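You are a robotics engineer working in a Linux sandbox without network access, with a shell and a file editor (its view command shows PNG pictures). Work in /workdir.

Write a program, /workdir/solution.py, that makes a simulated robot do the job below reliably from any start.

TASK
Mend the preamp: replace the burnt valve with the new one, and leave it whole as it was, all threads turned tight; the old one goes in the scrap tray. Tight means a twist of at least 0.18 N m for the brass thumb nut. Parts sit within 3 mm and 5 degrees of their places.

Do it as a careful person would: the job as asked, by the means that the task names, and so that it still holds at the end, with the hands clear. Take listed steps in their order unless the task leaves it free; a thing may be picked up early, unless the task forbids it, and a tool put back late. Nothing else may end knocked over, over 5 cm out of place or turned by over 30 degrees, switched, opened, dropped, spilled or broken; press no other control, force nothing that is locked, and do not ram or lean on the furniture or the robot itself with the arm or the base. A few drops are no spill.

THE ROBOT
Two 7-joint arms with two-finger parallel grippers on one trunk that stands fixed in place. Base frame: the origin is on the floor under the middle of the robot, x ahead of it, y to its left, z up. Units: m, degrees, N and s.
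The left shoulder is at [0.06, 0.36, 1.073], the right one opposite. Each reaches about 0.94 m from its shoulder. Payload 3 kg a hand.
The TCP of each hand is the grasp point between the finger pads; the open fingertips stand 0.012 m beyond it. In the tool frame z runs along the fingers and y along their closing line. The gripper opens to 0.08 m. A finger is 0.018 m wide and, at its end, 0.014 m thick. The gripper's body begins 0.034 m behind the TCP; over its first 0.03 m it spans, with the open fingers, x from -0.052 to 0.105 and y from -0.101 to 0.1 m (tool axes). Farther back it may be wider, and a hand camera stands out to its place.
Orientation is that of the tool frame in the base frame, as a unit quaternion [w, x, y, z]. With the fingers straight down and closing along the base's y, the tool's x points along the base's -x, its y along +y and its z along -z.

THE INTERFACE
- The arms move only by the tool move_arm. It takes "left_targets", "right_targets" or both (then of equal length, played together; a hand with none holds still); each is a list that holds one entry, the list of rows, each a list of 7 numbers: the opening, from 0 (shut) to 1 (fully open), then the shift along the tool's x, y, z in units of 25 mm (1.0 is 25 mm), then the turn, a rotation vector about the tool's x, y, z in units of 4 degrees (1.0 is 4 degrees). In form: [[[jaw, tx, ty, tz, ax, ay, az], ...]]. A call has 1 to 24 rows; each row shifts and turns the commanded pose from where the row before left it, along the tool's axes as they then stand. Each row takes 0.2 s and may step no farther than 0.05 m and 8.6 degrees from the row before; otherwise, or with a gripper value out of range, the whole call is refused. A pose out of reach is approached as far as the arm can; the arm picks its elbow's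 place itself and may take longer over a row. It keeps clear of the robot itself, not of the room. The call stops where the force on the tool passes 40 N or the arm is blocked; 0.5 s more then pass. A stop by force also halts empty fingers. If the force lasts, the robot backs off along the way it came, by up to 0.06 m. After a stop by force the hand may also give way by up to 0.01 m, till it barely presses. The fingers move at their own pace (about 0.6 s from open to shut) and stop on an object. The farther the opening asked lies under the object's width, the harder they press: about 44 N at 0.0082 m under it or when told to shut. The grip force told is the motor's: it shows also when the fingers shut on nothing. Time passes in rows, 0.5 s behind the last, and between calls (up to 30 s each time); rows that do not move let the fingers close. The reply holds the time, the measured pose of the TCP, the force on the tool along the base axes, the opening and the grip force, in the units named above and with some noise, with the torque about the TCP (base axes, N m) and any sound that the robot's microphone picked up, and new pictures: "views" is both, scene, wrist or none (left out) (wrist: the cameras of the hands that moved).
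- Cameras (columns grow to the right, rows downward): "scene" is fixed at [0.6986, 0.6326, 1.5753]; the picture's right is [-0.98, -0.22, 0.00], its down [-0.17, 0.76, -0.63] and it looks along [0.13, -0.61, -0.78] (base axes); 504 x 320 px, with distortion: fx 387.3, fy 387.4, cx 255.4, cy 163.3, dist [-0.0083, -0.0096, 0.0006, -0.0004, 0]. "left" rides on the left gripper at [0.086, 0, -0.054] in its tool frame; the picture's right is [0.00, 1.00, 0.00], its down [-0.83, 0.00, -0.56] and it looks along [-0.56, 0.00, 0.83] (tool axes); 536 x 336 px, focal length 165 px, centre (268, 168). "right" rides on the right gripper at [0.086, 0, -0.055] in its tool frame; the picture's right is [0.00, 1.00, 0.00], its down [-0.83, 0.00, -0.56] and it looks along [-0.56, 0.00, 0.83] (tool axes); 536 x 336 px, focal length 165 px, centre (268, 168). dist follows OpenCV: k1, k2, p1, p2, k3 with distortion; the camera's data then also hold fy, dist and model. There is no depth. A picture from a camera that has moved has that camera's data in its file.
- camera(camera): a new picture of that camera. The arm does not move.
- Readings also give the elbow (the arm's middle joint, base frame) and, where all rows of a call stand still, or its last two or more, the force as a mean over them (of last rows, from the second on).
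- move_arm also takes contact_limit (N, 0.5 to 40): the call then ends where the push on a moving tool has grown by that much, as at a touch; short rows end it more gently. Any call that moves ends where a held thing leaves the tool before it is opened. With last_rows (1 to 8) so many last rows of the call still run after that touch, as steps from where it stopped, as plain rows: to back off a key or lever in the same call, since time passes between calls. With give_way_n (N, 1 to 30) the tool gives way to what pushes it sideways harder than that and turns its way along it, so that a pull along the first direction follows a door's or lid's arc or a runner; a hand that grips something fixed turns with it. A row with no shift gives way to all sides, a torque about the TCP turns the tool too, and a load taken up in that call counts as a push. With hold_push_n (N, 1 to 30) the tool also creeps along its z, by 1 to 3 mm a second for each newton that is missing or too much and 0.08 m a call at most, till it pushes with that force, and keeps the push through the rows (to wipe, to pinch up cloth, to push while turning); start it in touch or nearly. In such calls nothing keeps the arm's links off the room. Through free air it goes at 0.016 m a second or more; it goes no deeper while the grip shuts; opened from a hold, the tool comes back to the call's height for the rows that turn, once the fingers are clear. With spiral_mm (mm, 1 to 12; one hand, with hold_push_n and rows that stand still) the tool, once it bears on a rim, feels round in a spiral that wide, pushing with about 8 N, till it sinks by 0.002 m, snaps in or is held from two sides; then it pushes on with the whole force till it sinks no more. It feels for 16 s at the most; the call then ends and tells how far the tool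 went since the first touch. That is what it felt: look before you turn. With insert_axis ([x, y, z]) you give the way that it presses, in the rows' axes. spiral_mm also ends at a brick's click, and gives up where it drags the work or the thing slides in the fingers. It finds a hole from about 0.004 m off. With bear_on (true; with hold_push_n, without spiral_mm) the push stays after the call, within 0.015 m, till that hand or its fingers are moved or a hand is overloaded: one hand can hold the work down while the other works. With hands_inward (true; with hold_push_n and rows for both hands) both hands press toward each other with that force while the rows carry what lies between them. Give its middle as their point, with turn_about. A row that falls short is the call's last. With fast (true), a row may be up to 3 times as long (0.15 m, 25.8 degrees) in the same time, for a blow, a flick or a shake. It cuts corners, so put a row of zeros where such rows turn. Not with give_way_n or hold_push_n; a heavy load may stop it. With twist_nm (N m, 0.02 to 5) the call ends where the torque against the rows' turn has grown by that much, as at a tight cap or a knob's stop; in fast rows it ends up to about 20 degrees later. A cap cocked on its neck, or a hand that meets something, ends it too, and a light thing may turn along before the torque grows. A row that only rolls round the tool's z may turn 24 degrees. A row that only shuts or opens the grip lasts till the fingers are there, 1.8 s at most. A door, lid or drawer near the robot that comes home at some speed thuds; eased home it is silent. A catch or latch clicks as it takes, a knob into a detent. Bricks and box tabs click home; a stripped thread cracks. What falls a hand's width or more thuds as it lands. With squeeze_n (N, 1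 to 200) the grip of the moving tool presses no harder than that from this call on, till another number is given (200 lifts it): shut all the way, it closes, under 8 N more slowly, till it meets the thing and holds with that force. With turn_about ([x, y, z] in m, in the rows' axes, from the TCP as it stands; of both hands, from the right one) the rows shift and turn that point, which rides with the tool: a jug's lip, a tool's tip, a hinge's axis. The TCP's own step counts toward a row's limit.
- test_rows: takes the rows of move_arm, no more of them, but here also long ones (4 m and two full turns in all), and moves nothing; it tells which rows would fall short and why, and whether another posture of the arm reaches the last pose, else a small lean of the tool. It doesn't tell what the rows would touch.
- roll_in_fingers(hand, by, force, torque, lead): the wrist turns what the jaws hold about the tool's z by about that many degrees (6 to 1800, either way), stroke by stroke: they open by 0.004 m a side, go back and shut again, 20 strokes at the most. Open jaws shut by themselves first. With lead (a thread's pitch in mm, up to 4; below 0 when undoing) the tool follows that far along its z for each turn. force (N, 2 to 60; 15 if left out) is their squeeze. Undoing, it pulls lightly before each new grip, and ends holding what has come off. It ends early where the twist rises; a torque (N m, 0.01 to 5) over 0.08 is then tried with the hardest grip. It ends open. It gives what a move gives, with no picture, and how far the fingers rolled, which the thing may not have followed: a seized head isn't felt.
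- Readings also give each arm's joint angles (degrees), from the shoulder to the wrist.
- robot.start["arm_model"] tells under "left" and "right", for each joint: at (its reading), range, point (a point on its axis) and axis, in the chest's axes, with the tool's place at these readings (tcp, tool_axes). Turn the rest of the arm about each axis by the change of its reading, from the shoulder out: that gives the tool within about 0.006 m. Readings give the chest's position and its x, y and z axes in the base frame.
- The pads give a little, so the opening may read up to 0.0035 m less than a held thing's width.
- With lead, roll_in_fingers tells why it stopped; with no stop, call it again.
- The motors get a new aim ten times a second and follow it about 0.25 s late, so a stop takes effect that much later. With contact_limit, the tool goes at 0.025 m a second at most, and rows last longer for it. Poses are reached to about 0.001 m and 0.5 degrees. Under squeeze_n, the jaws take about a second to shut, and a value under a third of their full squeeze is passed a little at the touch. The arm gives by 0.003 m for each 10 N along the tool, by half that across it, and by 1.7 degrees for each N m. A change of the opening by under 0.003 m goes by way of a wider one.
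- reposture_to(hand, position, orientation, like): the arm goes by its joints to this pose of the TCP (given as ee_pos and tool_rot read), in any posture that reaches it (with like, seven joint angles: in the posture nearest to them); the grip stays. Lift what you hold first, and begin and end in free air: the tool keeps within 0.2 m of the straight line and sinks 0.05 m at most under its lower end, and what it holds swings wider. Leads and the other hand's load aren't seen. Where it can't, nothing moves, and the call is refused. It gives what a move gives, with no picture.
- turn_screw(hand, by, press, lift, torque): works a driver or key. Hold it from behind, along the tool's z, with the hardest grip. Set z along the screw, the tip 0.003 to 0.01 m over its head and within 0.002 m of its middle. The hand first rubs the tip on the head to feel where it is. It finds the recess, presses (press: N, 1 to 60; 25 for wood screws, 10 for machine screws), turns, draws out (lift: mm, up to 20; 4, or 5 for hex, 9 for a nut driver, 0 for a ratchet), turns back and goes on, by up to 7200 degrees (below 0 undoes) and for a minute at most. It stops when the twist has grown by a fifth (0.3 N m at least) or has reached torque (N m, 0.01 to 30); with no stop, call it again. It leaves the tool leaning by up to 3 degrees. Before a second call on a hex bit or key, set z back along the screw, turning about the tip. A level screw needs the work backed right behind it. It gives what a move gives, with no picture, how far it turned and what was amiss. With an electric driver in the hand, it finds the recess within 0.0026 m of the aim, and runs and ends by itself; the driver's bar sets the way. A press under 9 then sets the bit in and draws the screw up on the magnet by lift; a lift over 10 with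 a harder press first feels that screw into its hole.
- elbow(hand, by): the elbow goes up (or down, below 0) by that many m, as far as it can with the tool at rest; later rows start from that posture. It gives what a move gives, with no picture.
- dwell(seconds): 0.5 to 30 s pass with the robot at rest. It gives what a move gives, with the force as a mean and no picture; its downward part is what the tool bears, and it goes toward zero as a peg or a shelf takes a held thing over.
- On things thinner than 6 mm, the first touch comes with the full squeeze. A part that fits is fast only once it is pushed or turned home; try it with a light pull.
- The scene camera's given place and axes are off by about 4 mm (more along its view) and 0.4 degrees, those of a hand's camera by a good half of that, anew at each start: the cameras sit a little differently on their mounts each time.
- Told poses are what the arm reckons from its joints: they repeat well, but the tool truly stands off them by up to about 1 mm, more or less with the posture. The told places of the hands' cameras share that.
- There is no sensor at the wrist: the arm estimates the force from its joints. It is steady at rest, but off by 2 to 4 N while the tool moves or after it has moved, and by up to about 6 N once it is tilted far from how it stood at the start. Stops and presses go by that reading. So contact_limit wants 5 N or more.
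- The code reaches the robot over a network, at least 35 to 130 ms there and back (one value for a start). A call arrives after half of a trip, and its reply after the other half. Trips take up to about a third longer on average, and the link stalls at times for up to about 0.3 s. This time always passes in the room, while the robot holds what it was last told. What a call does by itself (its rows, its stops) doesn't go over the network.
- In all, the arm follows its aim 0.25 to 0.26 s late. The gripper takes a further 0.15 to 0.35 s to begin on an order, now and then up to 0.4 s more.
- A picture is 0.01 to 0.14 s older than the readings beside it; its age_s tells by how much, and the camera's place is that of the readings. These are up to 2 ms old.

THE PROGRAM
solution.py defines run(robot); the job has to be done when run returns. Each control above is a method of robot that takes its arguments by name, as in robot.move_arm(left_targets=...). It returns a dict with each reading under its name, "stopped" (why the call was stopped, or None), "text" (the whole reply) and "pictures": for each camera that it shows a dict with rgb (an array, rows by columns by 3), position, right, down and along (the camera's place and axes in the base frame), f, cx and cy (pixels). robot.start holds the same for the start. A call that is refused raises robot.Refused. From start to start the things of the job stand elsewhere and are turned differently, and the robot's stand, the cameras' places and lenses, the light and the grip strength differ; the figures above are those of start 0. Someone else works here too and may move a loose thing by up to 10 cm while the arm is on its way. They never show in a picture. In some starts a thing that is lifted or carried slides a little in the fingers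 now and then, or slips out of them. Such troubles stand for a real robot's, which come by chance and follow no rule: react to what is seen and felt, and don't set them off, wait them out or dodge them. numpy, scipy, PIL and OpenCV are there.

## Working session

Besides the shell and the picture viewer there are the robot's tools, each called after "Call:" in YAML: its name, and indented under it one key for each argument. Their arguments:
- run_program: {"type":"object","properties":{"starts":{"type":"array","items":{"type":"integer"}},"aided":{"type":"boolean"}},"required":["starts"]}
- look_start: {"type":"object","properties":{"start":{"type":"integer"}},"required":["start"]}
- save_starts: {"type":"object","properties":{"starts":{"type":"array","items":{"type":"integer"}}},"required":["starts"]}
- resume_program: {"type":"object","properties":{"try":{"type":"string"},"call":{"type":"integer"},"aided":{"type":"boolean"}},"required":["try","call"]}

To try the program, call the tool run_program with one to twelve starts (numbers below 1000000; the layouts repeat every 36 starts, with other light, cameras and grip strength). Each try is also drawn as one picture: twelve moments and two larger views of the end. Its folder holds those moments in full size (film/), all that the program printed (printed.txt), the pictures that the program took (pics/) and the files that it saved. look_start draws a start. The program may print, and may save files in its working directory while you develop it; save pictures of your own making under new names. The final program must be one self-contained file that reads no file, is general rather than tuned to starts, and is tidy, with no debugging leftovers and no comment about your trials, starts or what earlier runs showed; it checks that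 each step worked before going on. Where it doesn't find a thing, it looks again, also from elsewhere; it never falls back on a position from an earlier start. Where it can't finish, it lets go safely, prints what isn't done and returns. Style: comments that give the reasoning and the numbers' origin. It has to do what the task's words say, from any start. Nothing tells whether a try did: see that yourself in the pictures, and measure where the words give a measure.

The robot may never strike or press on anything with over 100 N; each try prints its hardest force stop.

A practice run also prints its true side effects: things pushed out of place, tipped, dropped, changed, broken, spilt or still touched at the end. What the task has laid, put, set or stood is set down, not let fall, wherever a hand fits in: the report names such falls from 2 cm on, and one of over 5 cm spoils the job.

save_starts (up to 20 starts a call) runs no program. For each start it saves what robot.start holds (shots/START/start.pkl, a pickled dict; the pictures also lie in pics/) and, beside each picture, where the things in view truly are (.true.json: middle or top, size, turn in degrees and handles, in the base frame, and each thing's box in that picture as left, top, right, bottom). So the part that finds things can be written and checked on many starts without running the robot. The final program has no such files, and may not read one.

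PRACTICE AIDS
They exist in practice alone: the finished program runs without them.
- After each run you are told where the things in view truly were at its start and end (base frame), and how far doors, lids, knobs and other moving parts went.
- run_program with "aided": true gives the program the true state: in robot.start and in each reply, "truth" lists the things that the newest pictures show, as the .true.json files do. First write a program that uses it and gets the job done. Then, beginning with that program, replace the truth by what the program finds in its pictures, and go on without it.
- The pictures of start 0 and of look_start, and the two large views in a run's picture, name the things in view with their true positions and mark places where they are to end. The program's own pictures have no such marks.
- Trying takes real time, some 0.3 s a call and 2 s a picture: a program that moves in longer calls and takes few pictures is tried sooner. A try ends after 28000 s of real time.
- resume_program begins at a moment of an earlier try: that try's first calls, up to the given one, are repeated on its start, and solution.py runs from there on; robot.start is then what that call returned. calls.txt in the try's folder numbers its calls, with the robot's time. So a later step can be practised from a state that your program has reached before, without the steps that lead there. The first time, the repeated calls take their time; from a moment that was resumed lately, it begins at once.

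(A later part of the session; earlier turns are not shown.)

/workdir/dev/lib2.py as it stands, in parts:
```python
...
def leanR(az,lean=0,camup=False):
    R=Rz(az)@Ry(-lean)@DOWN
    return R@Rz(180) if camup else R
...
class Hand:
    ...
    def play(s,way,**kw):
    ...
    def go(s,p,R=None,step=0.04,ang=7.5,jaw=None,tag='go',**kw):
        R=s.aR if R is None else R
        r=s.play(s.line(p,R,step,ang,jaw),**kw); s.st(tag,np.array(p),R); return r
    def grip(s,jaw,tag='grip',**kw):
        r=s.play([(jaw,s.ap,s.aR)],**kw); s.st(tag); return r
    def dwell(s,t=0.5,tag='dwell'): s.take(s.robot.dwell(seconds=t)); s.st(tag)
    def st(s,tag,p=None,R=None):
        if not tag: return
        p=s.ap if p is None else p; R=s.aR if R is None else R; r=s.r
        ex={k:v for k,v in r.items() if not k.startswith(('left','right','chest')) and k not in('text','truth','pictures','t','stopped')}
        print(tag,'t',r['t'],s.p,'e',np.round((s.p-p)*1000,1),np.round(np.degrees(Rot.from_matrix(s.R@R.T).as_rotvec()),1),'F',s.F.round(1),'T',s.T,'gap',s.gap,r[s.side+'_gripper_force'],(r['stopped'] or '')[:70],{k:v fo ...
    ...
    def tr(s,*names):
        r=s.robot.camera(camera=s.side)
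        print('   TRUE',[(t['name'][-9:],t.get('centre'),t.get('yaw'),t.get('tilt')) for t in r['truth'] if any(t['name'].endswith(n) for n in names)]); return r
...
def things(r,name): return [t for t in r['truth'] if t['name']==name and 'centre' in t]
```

View /workdir/m0.png

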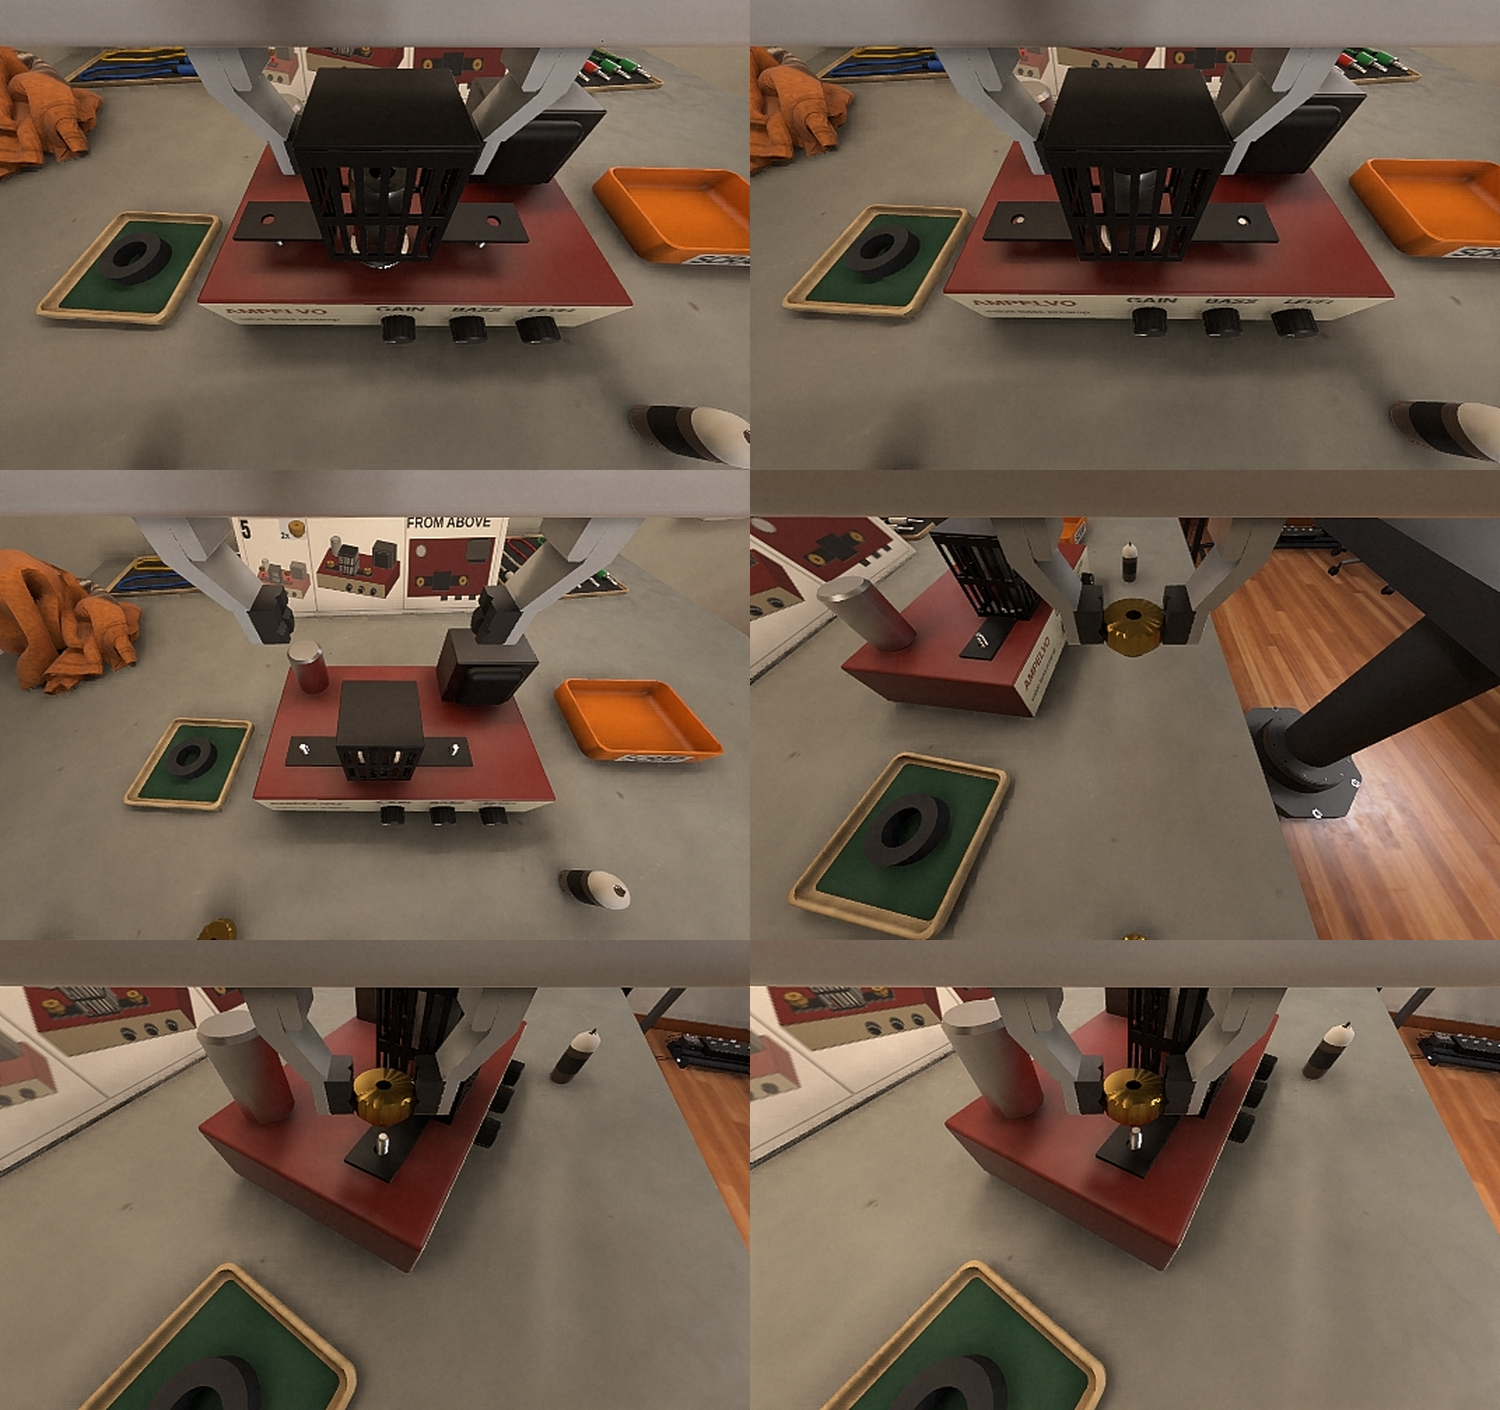

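```bash
cd /workdir; cat > dev/e12.py <<'EOF'
def nutyaw(H,n):
    r=H.robot.camera(camera='left'); t=min(things(r,'brass thumb nut'),key=lambda t:np.linalg.norm(np.array(t['centre'])[:2]-n[:2])); return t['yaw'],t['centre'],t['tilt']
def run(robot):
    H=Hand(robot,'left'); H.jaw=0
    n=np.array([0.7868,0.1976,0]); mid=-97.3; a0,a1=mid+30,mid-30
    H.go(n+0.812*UP,leanR(a0)); H.go(n+0.805*UP,step=0.002,contact_limit=5)
    r=H.play([(0,H.ap,H.aR)]*2,hold_push_n=5,spiral_mm=4); H.st('spiral'); print(r['text'][:900]); print(nutyaw(H,n))
    c=H.p.copy(); 
    H.go(c,leanR(a1),ang=6); print(nutyaw(H,n)); y0=nutyaw(H,n)[0]; tot=60
    def stroke(ang,h1,h2,op,cl):
        m=int(np.ceil(abs(a1-a0)/ang)); A=np.linspace(a0,a1,m+1)
        return [(op,c,leanR(a1))]+[(op,c,leanR(a)) for a in A[-2::-1]]+[(cl,c,leanR(a0))]*(1+h2)+[(cl,c,leanR(a)) for a in A[1:]]+[(cl,c,leanR(a1))]*h1
    v=(21,1,0,.031,0)
    for i in range(16):
        t0=H.r['t']; H.play(stroke(*v)+stroke(*v)); y1,cc,tl=nutyaw(H,n); d=(y0-y1)%360; y0=y1; tot+=d
        e=H.p-H.ap; e[2]=0; c=c+0.3*e
        H.st(f'{i} tot {tot} got {d} in {H.r["t"]-t0:.1f} {cc} {tl}')
        if d<20: return
EOF
cat dev/lib2.py dev/e12.py > solution.py
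```

```text
(no output)
```

Call:
resume_program:
  try: "013_start0"
  call: 460
  aided: true

```text
start 0: the program ran to its end; ended at 841 s after 39 calls; force stops 0; side effects: cage nut is still touched; picture: runs/014_start0/film.png
truly, at the start (base frame, m): preamp middle [0.81, 0.107, 0.777], turned -98.0 degrees; valve cage middle [0.78, 0.131, 0.811], turned -98.0 degrees; new valve middle [0.815, 0.333, 0.75], turned -100.0 degrees; valve shield can middle [0.78, 0.131, 0.807], turned -98.0 degrees; brass thumb nut middle [0.789, 0.197, 0.787], turned -98.0 degrees; brass thumb nut middle [0.77, 0.066, 0.787], turned -98.0 degrees; scrap tray top [0.801, -0.172, 0.724], turned -99.0 degrees; spare valve tray middle [0.815, 0.333, 0.729], turned -100.0 degrees; preamp gain knob middle [0.73, 0.126, 0.747], turned to 47.0 degrees (shut 0.0, open 300.0)
truly, at the end (base frame, m): preamp middle [0.808, 0.108, 0.777], turned -97.0 degrees; valve cage middle [0.777, 0.132, 0.811], turned -97.0 degrees; valve shield can middle [0.776, 0.132, 0.807], turned -95.0 degrees; brass thumb nut middle [0.784, 0.197, 0.787], turned 105.0 degrees; brass thumb nut middle [0.659, 0.399, 0.728], turned -67.0 degrees; burnt valve middle [0.659, -0.02, 0.745], turned -90.0 degrees; scrap tray top [0.801, -0.172, 0.724], turned -99.0 degrees; preamp gain knob middle [0.727, 0.125, 0.747], turned to 47.0 degrees (shut 0.0, open 300.0); preamp bass knob middle [0.721, 0.081, 0.747], turned to 65.0 degrees (shut 0.0, open 300.0); spare valve tray middle [0.815, 0.333, 0.729], turned -100.0 degrees; preamp level knob middle [0.716, 0.036, 0.747], turned to 83.0 degrees (shut 0.0, open 300.0); preamp leaflet middle [1.153, 0.093, 0.853], turned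 -95.0 degrees; scrap tray middle [0.801, -0.172, 0.734], turned -99.0 degrees
truly, parts that move: preamp gain knob turns from 0 (shut) to 300 (open) degrees: 47 at the start, 47 to 47 on the way, 47 at the end; preamp bass knob turns from 0 (shut) to 300 (open) degrees: 65 at the start, 65 to 65 on the way, 65 at the end; preamp level knob turns from 0 (shut) to 300 (open) degrees: 83 at the start, 83 to 83 on the way, 83 at the end
.0234 44.2  
2 tot 420.0 got 120.0 in 7.5 [0.784, 0.197, 0.792] 0 t 751.9 [0.7843 0.198  0.804 ] e [0.1 0.3 1.2] [ 0.1 -0.1 -0.1] F [-1.6 -0.4  1.5] T [-0.06 -0.14  0.08] gap 0.0247 43.7  
3 tot 540.0 got 120.0 in 6.5 [0.784, 0.197, 0.791] 0 t 758.4 [0.7841 0.1979 0.8028] e [-0.2  0.1  0. ] [ 0.2  0.2 -0.1] F [ 0.4 -0.1  0. ] T [-0.11 -0.05  0.07] gap 0.0248 43.9  
4 tot 659.0 got 119.0 in 6.8 [0.784, 0.197, 0.791] 0 t 765.2 [0.7843 0.1981 0.8025] e [ 0.1  0.3 -0.3] [0.1 0.1 0. ] F [-1.4  0.7  0.2] T [-0.27 -0.28 -0.03] gap 0.0233 44.7  
5 tot 780.0 got 121.0 in 7.5 [0.784, 0.197, 0.791] 0 t 772.7 [0.784  0.1978 0.8025] e [-0.2 -0.1 -0.3] [-0.1  0.1  0. ] F [1.2 0.7 0.6] T [-0.29  0.01  0.06] gap 0.0247 43.4  
6 tot 899.0 got 119.0 in 7.3 [0.784, 0.197, 0.79] 0 t 780.0 [0.7839 0.1976 0.8035] e [-0.3 -0.3  0.7] [0. 0. 0.] F [-1.4 -0.1  3.2] T [-0.1  -0.22 -0.03] gap 0.0248 44.0  
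7 tot 1020.0 got 121.0 in 6.6 [0.784, 0.197, 0.79] 0 t 786.6 [0.784  0.1977 0.8026] e [-0.1 -0.1 -0.2] [-0.3  0.  -0.1] F [-0.8  0.4 -0.1] T [-0.11 -0.31  0.  ] gap 0.0234 43.8  
8 tot 1140.0 got 120.0 in 6.6 [0.784, 0.197, 0.79] 0 t 793.2 [0.7842 0.1979 0.8022] e [ 0.1  0.1 -0.6] [ 0.1 -0.1  0. ] F [0.8 0.5 0. ] T [-0.11 -0.04  0.05] gap 0.0247 44.0  
9 tot 1259.0 got 119.0 in 6.7 [0.784, 0.197, 0.789] 0 t 799.9 [0.7838 0.1975 0.8027] e [-0.3 -0.3 -0.1] [0.  0.3 0.1] F [-1.3 -0.8 -0.4] T [-0.14 -0.13  0.05] gap 0.0247 44.0  
10 tot 1379.0 got 120.0 in 7.5 [0.784, 0.197, 0.789] 0 t 807.4 [0.784  0.1977 0.8021] e [-0.  -0.  -0.7] [-0.1  0.2 -0.1] F [ 0.7 -0.4  0.4] T [-0.18 -0.14 -0.13] gap 0.0233 44.1  
11 tot 1499.0 got 120.0 in 7.3 [0.784, 0.197, 0.789] 0 t 814.7 [0.7844 0.1982 0.8039] e [0.4 0.5 1.1] [ 0.1 -0.1  0. ] F [-0.4  0.   0.9] T [0.05 0.05 0.08] gap 0.0245 43.8  
12 tot 1618.0 got 119.0 in 6.5 [0.784, 0.197, 0.788] 0 t 821.2 [0.7845 0.1983 0.8026] e [ 0.4  0.4 -0.2] [ 0.1 -0.1  0.1] F [ 0.9 -0.9  0. ] T [-0.17 -0.13 -0.05] gap 0.0245 44.4  
13 tot 1739.0 got 121.0 in 6.8 [0.784, 0.197, 0.788] 0 t 828.0 [0.7842 0.198  0.8025] e [-0.   0.  -0.3] [-0.1  0.2 -0.1] F [-0.9  1.2 -0.8] T [-0.06 -0.05  0.06] gap 0.023 44.2  
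14 tot 1859.0 got 120.0 in 6.7 [0.784, 0.197, 0.788] 0 t 834.7 [0.7839 0.1976 0.8027] e [-0.3 -0.4 -0.1] [ 0.1  0.1 -0.2] F [-4.8  0.5  1.4] T [-0.32 -0.03 -0.05] gap 0.0245 43.7  
15 tot 1979.0 got 120.0 in 6.6 [0.784, 0.197, 0.787] 0 t 841.3 [0.7843 0.198  0.8028] e [0.2 0.1 0. ] [-0.1  0.1 -0.2] F [-0.7  1.9  1.3] T [-0.25 -0.07  0.22] gap 0.0245 44.4
```

```bash
cd /workdir; head -c 2500 runs/014_start0/printed.txt; tail -3 runs/014_start0/calls.txt
```

```text
go t 717.6 [0.7868 0.1979 0.8122] e [0.  0.3 0.2] [-0.4  0.4  0.4] F [-0.6  0.5  0.2] T [-0.31 -0.12  0.08] gap 0.0248 44.3  
go t 719.4 [0.7866 0.1977 0.8069] e [-0.2  0.1  1.9] [-0.4  0.3  0.3] F [-0.4  0.3  1.7] T [-0.29 -0.07  0.04] gap 0.0248 44.5 stopped in row 4 (left hand): the force on the tool changed by as much 
spiral t 727.6 [0.7843 0.1979 0.8028] e [0. 0. 0.] [0. 0. 0.] F [-0.7 -0.7  5.2] T [ 0.07 -0.17  0.13] gap 0.0247 44.2 stopped in row 2 (left hand): it sank and bears again, or is held from {'the left tool went since the first touch': [-0.0026, 0.0003, -0.0039]}
t: 727.6
left_ee_pos: [0.7843, 0.1979, 0.8028]
left_tool_rot: [0.0, 0.554, 0.832, -0.004]
left_force: [0.6, -1.7, 0.9]
left_mean force: [-0.7, -0.66, 5.2]
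left_torque: [0.07, -0.17, 0.13]
left_finger_gap: 0.0247
left_gripper_force: 44.2
left_joint angles: [1.7, 55.7, 15.0, 74.5, -15.2, 51.9, -47.5]
left_elbow: [0.365, 0.3299, 1.1848]
right_ee_pos: [0.5082, -0.1587, 1.1254]
right_tool_rot: [0.0, 0.0, 1.0, 0.0]
right_force: [1.2, -1.5, 1.7]
right_mean force: [0.29, -0.83, 1.05]
right_torque: [0.21, -0.03, 0.06]
right_finger_gap: 0.08
right_gripper_force: 0.0
right_joint angles: [16.8, -11.8, 6.9, 123.7, 1.5, 68.1, 23.0]
right_elbow: [0.072, -0.3461, 1.3989]
left joints allow a turn about the tool's z of: [170.0, -190.0]
the left tool went since the first touch: [-0.0026, 0.0003, -0.0039]
chest position: [0.0001, -0.0, 1.0731]
chest axes: [[1.0, 0.0, 0.0], [0.0, 1.0, 0.0], [0.0, 0.0, 1.0]]

(-77.0, [0.784, 0.197, 0.793], 0)
go t 730.4 [0.7845 0.1978 0.8027] e [ 0.2 -0.1 -0.1] [0.2 0.2 0.2] F [0.2 0.2 0.6] T [ 0.03 -0.12  0.04] gap 0.0247 44.0  
(-136.0, [0.784, 0.197, 0.793], 0)
0 tot 180.0 got 120.0 in 6.6 [0.784, 0.197, 0.792] 0 t 737.0 [0.784  0.1974 0.8031] e [-0.3 -0.5  0.3] [-0.2  0.3 -0.1] F [-0.3 -0.3  0.7] T [-0.24  0.13  0.05] gap 0.0248 44.1  
1 tot 300.0 got 120.0 in 7.4 [0.784, 0.197, 0.792] 0 t 744.4 [0.7843 0.1977 0.8023] e [ 0.1 -0.  -0.5] [0.1 0.1 0.1] F [ 0.   0.6 -0.6] T [-0.18 -0.28  0.05] gap 0.0234 44.2  
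2 tot 420.0 got 120.0 in 7.5 [0.784, 0.197, 0.792] 0 t 751.9 [0.7843 0.198  0.804 ] e [0.1 0.3 1.2] [ 0.1 -0.1 -0.1] F [-1.6 -0.4  1.5] T [-0.06 -0.14  0.08] gap 0.0247 43.7  
3 tot 540.0 got 120.0 in 6.5 [0.784, 0.197, 0.791] 0 t 758.4 [0.7841 0.1979 0.8028] e [-0.2  0.1  0. ] [ 0.2  0.2 -0.1] F [ 0.4 -0.1  0. ] T [-0.11 -0.05  0.07] gap 0.0248 43.9  
4 tot 659.0 got 119.0 in 6.8 [0.784, 0.197, 0.791] 0 t 765.2 [0.7843 0.1981 0.8025] e [ 0.1  0.3 -0.3] [0.1 0497 834.9 s camera
498 841.3 s move_arm
499 841.4 s camera
```

```bash
cd /workdir; cat > dev/e13.py <<'EOF'
def nutyaw(H,n):
    r=H.robot.camera(camera='left'); t=min(things(r,'brass thumb nut'),key=lambda t:np.linalg.norm(np.array(t['centre'])[:2]-n[:2])); return t['yaw'],t['centre'],t['tilt']
def run(robot):
    H=Hand(robot,'left'); H.jaw=0
    c=np.array([0.7841,0.1978,0.8028]); mid=-97.3; a0,a1=mid+30,mid-30
    for k in range(6):
        H.grip(0.031,tag=''); H.go(c,leanR(a0),ang=8,tag=''); H.grip(0); 
        r=H.go(c,leanR(a1),ang=3,twist_nm=0.2); print(nutyaw(H,c), r['stopped'])
        if r['stopped']:
            for j in range(4): H.dwell()
            a=np.degrees(np.arctan2(-H.R[1,0],-H.R[0,0])); print('psi',a)
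            for j in range(1,14):
                H.go(c,leanR(a-j),tag=''); H.dwell(tag=str(j)); print('     ',nutyaw(H,c)[0], np.degrees(np.arctan2(-H.R[1,0],-H.R[0,0])).round(2))
                if abs(H.T[2])>0.7: break
            return
EOF
cat dev/lib2.py dev/e13.py > solution.py
```

```text
(no output)
```

Call:
resume_program:
  try: "014_start0"
  call: 498
  aided: true

```text
start 0: the program ran to its end; ended at 912 s after 63 calls; force stops 0; side effects: cage nut is still touched; picture: runs/015_start0/film.png
truly, at the start (base frame, m): preamp middle [0.81, 0.107, 0.777], turned -98.0 degrees; valve cage middle [0.78, 0.131, 0.811], turned -98.0 degrees; new valve middle [0.815, 0.333, 0.75], turned -100.0 degrees; valve shield can middle [0.78, 0.131, 0.807], turned -98.0 degrees; brass thumb nut middle [0.789, 0.197, 0.787], turned -98.0 degrees; brass thumb nut middle [0.77, 0.066, 0.787], turned -98.0 degrees; scrap tray top [0.801, -0.172, 0.724], turned -99.0 degrees; spare valve tray middle [0.815, 0.333, 0.729], turned -100.0 degrees; preamp gain knob middle [0.73, 0.126, 0.747], turned to 47.0 degrees (shut 0.0, open 300.0)
truly, at the end (base frame, m): preamp middle [0.808, 0.108, 0.777], turned -97.0 degrees; valve cage middle [0.777, 0.132, 0.811], turned -97.0 degrees; valve shield can middle [0.776, 0.132, 0.807], turned -95.0 degrees; brass thumb nut middle [0.784, 0.198, 0.787], turned -97.0 degrees; brass thumb nut middle [0.659, 0.399, 0.728], turned -67.0 degrees; burnt valve middle [0.659, -0.02, 0.745], turned -90.0 degrees; scrap tray top [0.801, -0.172, 0.724], turned -99.0 degrees; preamp gain knob middle [0.727, 0.125, 0.747], turned to 47.0 degrees (shut 0.0, open 300.0); preamp bass knob middle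 [0.721, 0.081, 0.747], turned to 65.0 degrees (shut 0.0, open 300.0); spare valve tray middle [0.815, 0.333, 0.729], turned -100.0 degrees; preamp level knob middle [0.716, 0.036, 0.747], turned to 83.0 degrees (shut 0.0, open 300.0); preamp leaflet middle [1.153, 0.093, 0.853], turned -95.0 degrees; scrap tray middle [0.801, -0.172, 0.734], turned -99.0 degrees
truly, parts that move: preamp gain knob turns from 0 (shut) to 300 (open) degrees: 47 at the start, 47 to 47 on the way, 47 at the end; preamp bass knob turns from 0 (shut) to 300 (open) degrees: 65 at the start, 65 to 65 on the way, 65 at the end; preamp level knob turns from 0 (shut) to 300 (open) degrees: 83 at the start, 83 to 83 on the way, 83 at the end
e grew by the amount asked; the commanded pose is now the measured one
dwell t 881.1 [0.7841 0.1984 0.8027] e [0. 0. 0.] [ 0.  -0.   0.2] F [-1.3  0.3  0.6] T [-0.15 -0.26  0.07] gap 0.0245 44.0  
dwell t 882.2 [0.7841 0.1985 0.8027] e [0.  0.1 0. ] [ 0.  -0.   0.2] F [-1.4  0.1  0.5] T [-0.17 -0.3   0.09] gap 0.0245 44.2  
dwell t 883.4 [0.7841 0.1985 0.8027] e [0.  0.1 0. ] [ 0.  -0.   0.2] F [-1.5  0.2  0.4] T [-0.23 -0.06  0.14] gap 0.0245 43.7  
dwell t 884.5 [0.7841 0.1985 0.8027] e [0.  0.1 0. ] [ 0.  -0.   0.2] F [-1.4  0.3  0.4] T [-0.21  0.02  0.09] gap 0.0245 43.8  
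psi -77.17653670547557
1 t 886.6 [0.7842 0.1984 0.8027] e [ 0.1  0.6 -0.1] [-0.   0.2  0.5] F [-2.4  3.6  0.3] T [-0.21 -0.12  0.12] gap 0.0245 44.1  
      -85.0 -77.66
2 t 888.7 [0.7842 0.1984 0.8027] e [ 0.1  0.6 -0.1] [0.1 0.1 0.8] F [-1.4  4.5  0.2] T [-0.2   0.29  0.15] gap 0.0245 43.7  
      -86.0 -78.39
3 t 890.8 [0.7842 0.1984 0.8027] e [ 0.1  0.6 -0.1] [0.1 0.2 0.4] F [-1.5  3.9  0.4] T [-0.09 -0.08  0.04] gap 0.0245 43.8  
      -88.0 -79.77
4 t 892.9 [0.7842 0.1984 0.8027] e [ 0.1  0.6 -0.1] [0.1 0.2 0.6] F [-2.4  3.2  0.9] T [-0.2   0.16  0.2 ] gap 0.0245 43.9  
      -88.0 -80.59
5 t 895.0 [0.7842 0.1984 0.8027] e [ 0.1  0.6 -0.1] [0.2 0.2 0.8] F [-2.5  3.8  1.1] T [-0.21 -0.32  0.2 ] gap 0.0245 43.8  
      -89.0 -81.4
6 t 897.1 [0.7842 0.1984 0.8027] e [ 0.1  0.6 -0.1] [0.1 0.1 0.7] F [-1.7  3.2  1.5] T [-0.15 -0.04  0.25] gap 0.0245 44.0  
      -90.0 -82.46
7 t 899.2 [0.7842 0.1984 0.8027] e [ 0.1  0.6 -0.1] [0.2 0.  0.5] F [-3.2  3.6  2.3] T [-0.3   0.06  0.41] gap 0.0245 44.4  
      -92.0 -83.68
8 t 901.3 [0.7842 0.1984 0.8027] e [ 0.1  0.6 -0.1] [-0.1  0.1  0.8] F [-2.4  3.4  2.4] T [-0.18 -0.29  0.29] gap 0.0245 44.2  
      -92.0 -84.41
9 t 903.4 [0.7842 0.1984 0.8027] e [ 0.1  0.6 -0.1] [-0.   0.2  0.4] F [-2.7  4.3  1.4] T [-0.19 -0.28  0.15] gap 0.0245 44.1  
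      -94.0 -85.79
10 t 905.5 [0.7843 0.1984 0.8026] e [ 0.2  0.6 -0.2] [0.1 0.2 0.7] F [-2.4  4.6  1.7] T [-0.28  0.28  0.22] gap 0.0245 44.4  
      -94.0 -86.51
11 t 907.6 [0.7842 0.1984 0.8027] e [ 0.1  0.6 -0.1] [-0.1  0.1  0.6] F [-2.4  4.8  1.4] T [-0.16  0.23  0.24] gap 0.0245 43.7  
      -95.0 -87.57
12 t 909.7 [0.7842 0.1983 0.8027] e [ 0.1  0.5 -0.1] [-0.1  0.1  0.8] F [-0.9  2.   0.5] T [-0.21  0.12  0.3 ] gap 0.0245 43.5  
      -96.0 -88.38
13 t 911.8 [0.7843 0.1983 0.8026] e [ 0.2  0.5 -0.2] [-0.1  0.2  0.7] F [-0.4  1.6  0. ] T [-0.2   0.17  0.36] gap 0.0245 43.9  
      -97.0 -89.51
```

```bash
cd /workdir; head -c 3000 runs/015_start0/printed.txt; tail -3 runs/015_start0/calls.txt
```

```text
grip t 846.0 [0.7842 0.1979 0.8027] e [ 0.1  0.1 -0.1] [ 0.3 -0.  -0. ] F [-0.9  0.5 -0.3] T [-0.21 -0.11  0.09] gap 0.0245 44.3  
go t 852.2 [0.7842 0.1979 0.8025] e [ 0.1  0.1 -0.3] [ 0.1 -0.2  0.2] F [-0.7  0.2  0.2] T [-0.16 -0.13  0.17] gap 0.0245 43.8  
(45.0, [0.784, 0.198, 0.787], 0) None
grip t 856.9 [0.7841 0.1981 0.803 ] e [0.  0.3 0.2] [-0.2 -0.   0.1] F [-0.2  1.1  0.5] T [-0.29 -0.09  0.18] gap 0.023 43.4  
go t 861.9 [0.7843 0.1981 0.8028] e [0.2 0.3 0. ] [-0.2  0.2  0.5] F [-1.5  0.6 -0.5] T [-0.25 -0.2   0.06] gap 0.023 44.0  
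(-15.0, [0.784, 0.198, 0.787], 0) None
grip t 866.7 [0.7842 0.1978 0.8028] e [0.1 0.  0. ] [-0.1 -0.1  0.1] F [ 0.2  1.1 -0.2] T [-0.24 -0.12  0.03] gap 0.0245 44.0  
go t 872.9 [0.784  0.1978 0.8026] e [-0.1  0.  -0.2] [-0.1 -0.1  0.3] F [-0.8  0.3 -0.6] T [-0.15 -0.15  0.12] gap 0.0245 43.9  
(-75.0, [0.784, 0.198, 0.787], 0) None
grip t 877.8 [0.7841 0.1984 0.8028] e [0.  0.6 0. ] [-0.   0.2  0.1] F [0.  0.2 1.8] T [-0.13 -0.03  0.06] gap 0.0245 43.9  
go t 879.9 [0.7841 0.1984 0.8027] e [ 0.   0.6 -0.1] [ 0.1  0.2 49.9] F [-0.7  0.2  0.1] T [-0.14 -0.09  0.03] gap 0.0245 43.5 stopped in row 4 (left hand): the torque grew by the amount asked; the 
(-85.0, [0.784, 0.198, 0.787], 0) stopped in row 4 (left hand): the torque grew by the amount asked; the commanded pose is now the measured one
dwell t 881.1 [0.7841 0.1984 0.8027] e [0. 0. 0.] [ 0.  -0.   0.2] F [-1.3  0.3  0.6] T [-0.15 -0.26  0.07] gap 0.0245 44.0  
dwell t 882.2 [0.7841 0.1985 0.8027] e [0.  0.1 0. ] [ 0.  -0.   0.2] F [-1.4  0.1  0.5] T [-0.17 -0.3   0.09] gap 0.0245 44.2  
dwell t 883.4 [0.7841 0.1985 0.8027] e [0.  0.1 0. ] [ 0.  -0.   0.2] F [-1.5  0.2  0.4] T [-0.23 -0.06  0.14] gap 0.0245 43.7  
dwell t 884.5 [0.7841 0.1985 0.8027] e [0.  0.1 0. ] [ 0.  -0.   0.2] F [-1.4  0.3  0.4] T [-0.21  0.02  0.09] gap 0.0245 43.8  
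psi -77.17653670547557
1 t 886.6 [0.7842 0.1984 0.8027] e [ 0.1  0.6 -0.1] [-0.   0.2  0.5] F [-2.4  3.6  0.3] T [-0.21 -0.12  0.12] gap 0.0245 44.1  
      -85.0 -77.66
2 t 888.7 [0.7842 0.1984 0.8027] e [ 0.1  0.6 -0.1] [0.1 0.1 0.8] F [-1.4  4.5  0.2] T [-0.2   0.29  0.15] gap 0.0245 43.7  
      -86.0 -78.39
3 t 890.8 [0.7842 0.1984 0.8027] e [ 0.1  0.6 -0.1] [0.1 0.2 0.4] F [-1.5  3.9  0.4] T [-0.09 -0.08  0.04] gap 0.0245 43.8  
      -88.0 -79.77
4 t 892.9 [0.7842 0.1984 0.8027] e [ 0.1  0.6 -0.1] [0.1 0.2 0.6] F [-2.4  3.2  0.9] T [-0.2   0.16  0.2 ] gap 0.0245 43.9  
      -88.0 -80.59
5 t 895.0 [0.7842 0.1984 0.8027] e [ 0.1  0.6 -0.1] [0.2 0.2 0.8] F [-2.5  3.8  1.1] T [-0.21 -0.32  0.2 ] gap 0.0245 43.8  
      -89.0 -81.4
6 t 897.1 [0.7842 0.1984 0.8027] e [ 0.1  0.6 -0.1] [0.1 0.1 0.7] F [-1.7  3.2  1.5] T [-0.15 -0.04  0.25] gap 0.0245 44.0  
      -90.0 -82.46
7 t 899.2 [0.7842 0.1984 0.8027] e [ 0.1  0.6 -0.1] [0.2 0.  0.5] F [-3.2  3.6  2.3] T [-0.3   0.06  0.41] gap 0.0245 44.4  
      -92.0 -83.68
8 t 901.3 [0.7842 0.1984 0.8027] e [ 0.1  0.6 -0.1] [-0.1  0.1  0.8] F [-2.4  3.4  2.4] T [-0.18 -0.2559 910.7 s move_arm
560 911.8 s dwell
561 911.9 s camera
```

```bash
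cd /workdir; cat > dev/e14.py <<'EOF'
def nutyaw(H,n):
    r=H.robot.camera(camera='left'); t=min(things(r,'brass thumb nut'),key=lambda t:np.linalg.norm(np.array(t['centre'])[:2]-n[:2])); return t['yaw'],t['centre'],t['tilt']
def tz(H,n=8):
    T=[]
    for i in range(n):
        H.dwell(tag=''); T.append(H.T[2])
        if 'heard' in H.r: print(H.r['heard'])
    return round(np.mean(T),3),round(np.std(T),3)
def run(robot):
    H=Hand(robot,'left'); H.jaw=0
    c=np.array([0.7841,0.1982,0.8028]); 
    print(tz(H)); H.grip(0.031); print('open',tz(H)); H.go(c,leanR(-67),ang=8); print('open',tz(H)); H.go(c,leanR(-70)); print('open',tz(H)); H.grip(0); print('shut',tz(H),nutyaw(H,c))
    for j in range(1,20):
        r=H.go(c,leanR(-70-3*j),tag=''); print(j*3,tz(H,6),nutyaw(H,c)[0], np.degrees(np.arctan2(-H.R[1,0],-H.R[0,0])).round(2),r.get('heard'),H.gap,H.F)
    H.tr('preamp')
EOF
cat dev/lib2.py dev/e14.py > solution.py
```

```text
(no output)
```

Call:
resume_program:
  try: "015_start0"
  call: 560
  aided: true

```text
start 0: the program ran to its end; ended at 1111 s after 198 calls; force stops 0; side effects: cage nut is still touched; picture: runs/016_start0/film.png
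truly, at the start (base frame, m): preamp middle [0.81, 0.107, 0.777], turned -98.0 degrees; valve cage middle [0.78, 0.131, 0.811], turned -98.0 degrees; new valve middle [0.815, 0.333, 0.75], turned -100.0 degrees; valve shield can middle [0.78, 0.131, 0.807], turned -98.0 degrees; brass thumb nut middle [0.789, 0.197, 0.787], turned -98.0 degrees; brass thumb nut middle [0.77, 0.066, 0.787], turned -98.0 degrees; scrap tray top [0.801, -0.172, 0.724], turned -99.0 degrees; spare valve tray middle [0.815, 0.333, 0.729], turned -100.0 degrees; preamp gain knob middle [0.73, 0.126, 0.747], turned to 47.0 degrees (shut 0.0, open 300.0)
truly, at the end (base frame, m): preamp middle [0.808, 0.108, 0.777], turned -97.0 degrees; valve cage middle [0.777, 0.132, 0.811], turned -97.0 degrees; valve shield can middle [0.776, 0.132, 0.807], turned -95.0 degrees; brass thumb nut middle [0.784, 0.198, 0.787], turned -119.0 degrees; brass thumb nut middle [0.659, 0.399, 0.728], turned -67.0 degrees; burnt valve middle [0.659, -0.02, 0.745], turned -90.0 degrees; scrap tray top [0.801, -0.172, 0.724], turned -99.0 degrees; preamp gain knob middle [0.727, 0.125, 0.747], turned to 47.0 degrees (shut 0.0, open 300.0); preamp bass knob middle [0.721, 0.081, 0.747], turned to 65.0 degrees (shut 0.0, open 300.0); spare valve tray middle [0.815, 0.333, 0.729], turned -100.0 degrees; preamp level knob middle [0.716, 0.036, 0.747], turned to 83.0 degrees (shut 0.0, open 300.0); preamp leaflet middle [1.153, 0.093, 0.853], turned -95.0 degrees; scrap tray middle [0.801, -0.172, 0.734], turned -99.0 degrees
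truly, parts that move: preamp gain knob turns from 0 (shut) to 300 (open) degrees: 47 at the start, 47 to 47 on the way, 47 at the end; preamp bass knob turns from 0 (shut) to 300 (open) degrees: 65 at the start, 65 to 65 on the way, 65 at the end; preamp level knob turns from 0 (shut) to 300 (open) degrees: 83 at the start, 83 to 83 on the way, 83 at the end
(np.float64(0.275), np.float64(0.065))
grip t 922.4 [0.784  0.1983 0.8028] e [-0.2  0.   0. ] [ 0.1 -0.6 -0.1] F [ 0.   0.4 -0.9] T [-0.23 -0.05  0.2 ] gap 0.0314 0.0  
open (np.float64(0.191), np.float64(0.006))
go t 932.7 [0.7841 0.1984 0.8034] e [0.  0.2 0.6] [-0.  -0.3 -0.3] F [-1.6  0.9  0.9] T [-0.44 -0.13  0.02] gap 0.0314 0.1  
open (np.float64(-0.004), np.float64(0.011))
go t 942.5 [0.7842 0.1976 0.8034] e [ 0.1 -0.6  0.6] [-0.  -0.3 -0.2] F [-1.8  0.9  0. ] T [-0.41 -0.32  0.03] gap 0.0314 0.0  
open (np.float64(0.018), np.float64(0.008))
grip t 952.8 [0.7841 0.1977 0.8033] e [ 0.  -0.5  0.5] [-0.  -0.3 -0.4] F [-1.7  1.1  0.6] T [-0.48 -0.17 -0.16] gap 0.0235 44.0  
shut (np.float64(-0.143), np.float64(0.069)) (-95.0, [0.784, 0.198, 0.787], 0)
3 (np.float64(0.075), np.float64(0.026)) -96.0 -73.17 None 0.023 [-0.64 -1.6   1.15]
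6 (np.float64(0.177), np.float64(0.076)) -98.0 -76.35 None 0.0232 [-0.48  0.51  1.19]
9 (np.float64(0.24), np.float64(0.078)) -101.0 -79.13 None 0.0232 [-0.94  1.03  0.62]
12 (np.float64(0.208), np.float64(0.076)) -103.0 -81.81 None 0.0232 [-1.5  -0.87  1.76]
15 (np.float64(0.29), np.float64(0.05)) -106.0 -85.06 None 0.0232 [-1.06  0.51  1.67]
18 (np.float64(0.278), np.float64(0.041)) -109.0 -87.81 None 0.0232 [-0.56  0.3   0.83]
21 (np.float64(0.318), np.float64(0.05)) -111.0 -90.81 None 0.0232 [0.58 0.59 0.88]
24 (np.float64(0.425), np.float64(0.052)) -114.0 -93.81 None 0.0232 [-0.49 -0.16  0.22]
27 (np.float64(0.382), np.float64(0.086)) -116.0 -96.81 None 0.0233 [-1.05  1.22  1.19]
30 (np.float64(0.303), np.float64(0.041)) -117.0 -99.98 None 0.0235 [-1.44 -0.79  0.69]
33 (np.float64(0.245), np.float64(0.063)) -118.0 -102.66 None 0.0238 [ 0.19 -0.6   1.91]
36 (np.float64(0.287), np.float64(0.017)) -119.0 -105.6 None 0.024 [-0.38  0.03  0.54]
39 (np.float64(0.263), np.float64(0.041)) -119.0 -108.96 None 0.0242 [ 0.14  0.59 -0.48]
42 (np.float64(0.313), np.float64(0.036)) -119.0 -111.92 None 0.0245 [-0.57 -0.05  0.62]
45 (np.float64(0.188), np.float64(0.015)) -120.0 -115.16 None 0.0247 [0.   0.55 0.12]
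48 (np.float64(0.232), np.float64(0.047)) -120.0 -118.15 None 0.0246 [ 0.01 -1.21 -0.74]
51 (np.float64(0.188), np.float64(0.054)) -120.0 -121.08 None 0.0247 [0.73 2.71 0.38]
54 (np.float64(0.088), np.float64(0.06)) -120.0 -124.46 None 0.0246 [-0.28 -0.22  0.61]
57 (np.float64(-0.042), np.float64(0.06)) -119.0 -127.54 None 0.0245 [-0.69 -0.63  0.92]
   TRUE [('preamp', [0.808, 0.108, 0.777], -97.0, 0)]
```

```bash
cd /workdir; cat > dev/e15.py <<'EOF'
def nutyaw(H,n):
    r=H.robot.camera(camera='left'); t=min(things(r,'brass thumb nut'),key=lambda t:np.linalg.norm(np.array(t['centre'])[:2]-n[:2])); return t['yaw']
def psi(H): return np.degrees(np.arctan2(-H.R[1,0],-H.R[0,0])).round(1)
def run(robot):
    H=Hand(robot,'left'); H.jaw=0
    c=np.array([0.7841,0.1982,0.8028]); a0,a1=-67.,-127.
    H.grip(0.031,tag=''); H.go(c,leanR(-120),tag=''); H.grip(0,tag=''); H.go(c,leanR(a0),ang=4,tag=''); print(nutyaw(H,c))
    H.grip(0.031,tag=''); H.go(c,leanR(a0-9),tag=''); H.grip(0,tag=''); H.go(c,leanR(a0),ang=4,tag=''); print(nutyaw(H,c),H.gap)
    for tw,ang in ((.1,2),(.15,2),(.2,2),(.25,2),(.3,2),(.4,2),(.2,5),(.3,5),(.3,10),(.5,3)):
        y0=nutyaw(H,c); r=H.go(c,leanR(a1),ang=ang,twist_nm=tw,tag=''); print(tw,ang,'nut',y0,nutyaw(H,c),'psi',psi(H),'Tz',H.T[2],H.gap,(r['stopped'] or '')[:60],r.get('heard'))
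        H.go(c,leanR(a0),ang=6,tag='')
    H.go(c,leanR(a1),ang=6,tag='')
    for i in range(6):
        H.grip(0.031,tag=''); H.go(c,leanR(a0),ang=8,tag=''); H.grip(0,tag=''); g=H.gap; r=H.go(c,leanR(a1+7*i),ang=8,tag=''); print('nut',nutyaw(H,c),'Tz',H.T[2],g,H.gap,r.get('heard'))
    H.tr('preamp')
EOF
cat dev/lib2.py dev/e15.py > solution.py
```

```text
(no output)
```

Call:
resume_program:
  try: "015_start0"
  call: 560
  aided: true

```text
start 0: the program ran to its end; ended at 1046 s after 85 calls; force stops 0; side effects: cage nut is still touched; picture: runs/017_start0/film.png
truly, at the start (base frame, m): preamp middle [0.81, 0.107, 0.777], turned -98.0 degrees; valve cage middle [0.78, 0.131, 0.811], turned -98.0 degrees; new valve middle [0.815, 0.333, 0.75], turned -100.0 degrees; valve shield can middle [0.78, 0.131, 0.807], turned -98.0 degrees; brass thumb nut middle [0.789, 0.197, 0.787], turned -98.0 degrees; brass thumb nut middle [0.77, 0.066, 0.787], turned -98.0 degrees; scrap tray top [0.801, -0.172, 0.724], turned -99.0 degrees; spare valve tray middle [0.815, 0.333, 0.729], turned -100.0 degrees; preamp gain knob middle [0.73, 0.126, 0.747], turned to 47.0 degrees (shut 0.0, open 300.0)
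truly, at the end (base frame, m): preamp middle [0.807, 0.108, 0.777], turned -97.0 degrees; valve cage middle [0.777, 0.132, 0.811], turned -97.0 degrees; valve shield can middle [0.776, 0.132, 0.807], turned -95.0 degrees; brass thumb nut middle [0.784, 0.198, 0.787], turned -117.0 degrees; brass thumb nut middle [0.659, 0.399, 0.728], turned -67.0 degrees; burnt valve middle [0.659, -0.02, 0.745], turned -90.0 degrees; scrap tray top [0.801, -0.172, 0.724], turned -99.0 degrees; preamp gain knob middle [0.727, 0.125, 0.747], turned to 47.0 degrees (shut 0.0, open 300.0); preamp bass knob middle [0.721, 0.081, 0.747], turned to 65.0 degrees (shut 0.0, open 300.0); spare valve tray middle [0.815, 0.333, 0.729], turned -100.0 degrees; preamp level knob middle [0.716, 0.036, 0.747], turned to 83.0 degrees (shut 0.0, open 300.0); preamp leaflet middle [1.153, 0.093, 0.853], turned -95.0 degrees; scrap tray middle [0.801, -0.172, 0.734], turned -99.0 degrees
truly, parts that move: preamp gain knob turns from 0 (shut) to 300 (open) degrees: 47 at the start, 47 to 47 on the way, 47 at the end; preamp bass knob turns from 0 (shut) to 300 (open) degrees: 65 at the start, 65 to 65 on the way, 65 at the end; preamp level knob turns from 0 (shut) to 300 (open) degrees: 83 at the start, 83 to 83 on the way, 83 at the end
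-45.0
-36.0 0.0239
0.1 2 nut -36.0 -53.0 psi -83.8 Tz 0.09 0.0239 stopped in row 10 (left hand): the torque grew by the amount None
0.15 2 nut -42.0 -89.0 psi -113.2 Tz 0.07 0.0232 stopped in row 24 (left hand): the torque grew by the amount None
0.2 2 nut -43.0 -90.0 psi -113.2 Tz -0.09 0.0232 stopped in row 24 (left hand): the torque grew by the amount None
0.25 2 nut -44.0 -101.0 psi -124.8 Tz -0.07 0.0232 stopped in row 6 (left hand): the torque grew by the amount  None
0.3 2 nut -45.0 -102.0 psi -125.9 Tz 0.43 0.0232  None
0.4 2 nut -44.0 -103.0 psi -126.0 Tz 0.54 0.0232  None
0.2 5 nut -44.0 -90.0 psi -112.6 Tz -0.03 0.023 stopped in row 11 (left hand): the torque grew by the amount None
0.3 5 nut -45.0 -97.0 psi -119.5 Tz 0.07 0.023 stopped in row 12 (left hand): the torque grew by the amount None
0.3 10 nut -44.0 -103.0 psi -126.3 Tz 0.29 0.0232  None
0.5 3 nut -45.0 -103.0 psi -126.2 Tz 0.37 0.0232  None
nut -116.0 Tz 0.16 0.0244 0.0242 None
nut -116.0 Tz 0.06 0.0247 0.0247 None
nut -116.0 Tz 0.36 0.0246 0.0247 None
nut -117.0 Tz 0.37 0.0246 0.0242 None
nut -117.0 Tz 0.59 0.0246 0.0233 None
nut -117.0 Tz 0.06 0.0246 0.0232 None
   TRUE [('preamp', [0.807, 0.108, 0.777], -97.0, 0)]
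```

```bash
cd /workdir; cat > dev/e16.py <<'EOF'
LAST={}
def watch(H,tag):
    r=H.robot.camera(camera=H.side)
    for t in r['truth']:
        if t['name'] in ('preamp','new valve','spare valve tray','scrap tray') and 'centre' in t:
            c=np.array(t['centre'])
            if t['name']=='new valve' and H.jaw==0 and H.gap>0.015:
                print(tag,H.r['t'],'held',np.round(H.R.T@(c-H.p)*1000),t['tilt'],t['yaw'],H.gap)
            elif t['name'] in LAST and np.linalg.norm(LAST[t['name']]-c)>0.002: print(tag,H.r['t'],'MOVED',t['name'],LAST[t['name']],c,t['tilt'],t['yaw'],H.r.get('heard'))
            LAST[t['name']]=c
def run(robot):
    H=Hand(robot,'left'); H.st=lambda *a,**k: ('heard' in H.r) and print('heard',H.r['heard'],H.r['t'])
    for t in robot.start['truth']:
        if 'centre' in t: LAST[t['name']]=np.array(t['centre'])
    H.go([0.70,0.25,1.0],leanR(0)); watch(H,'over')
    for k in range(2):
        n=LAST['new valve']*[1,1,0]; H.go(n+0.87*UP); watch(H,'above')
    n=LAST['new valve']*[1,1,0]; H.go(n+0.80*UP,jaw=0.05); watch(H,'near')
    n=LAST['new valve']*[1,1,0]; H.go(n+0.80*UP); H.go(n+0.756*UP,step=0.015); watch(H,'at'); H.grip(0); watch(H,'gripped')
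    H.go(n+0.80*UP); watch(H,'lift'); H.go(n+0.9*UP); watch(H,'lift2')
    for p in ([0.68,0.45,0.9],[0.68,0.45,0.78],[0.68,0.45,0.9],n+0.9*UP):
        H.go(p); watch(H,'carry')
    if H.gap>0.015:
        H.go(n+0.78*UP); H.go(n+0.75*UP,step=0.003,contact_limit=5); H.grip(0.05); H.go(n+0.9*UP); watch(H,'back')
EOF
cat dev/lib2.py dev/e16.py > solution.py
```

```text
(no output)
```

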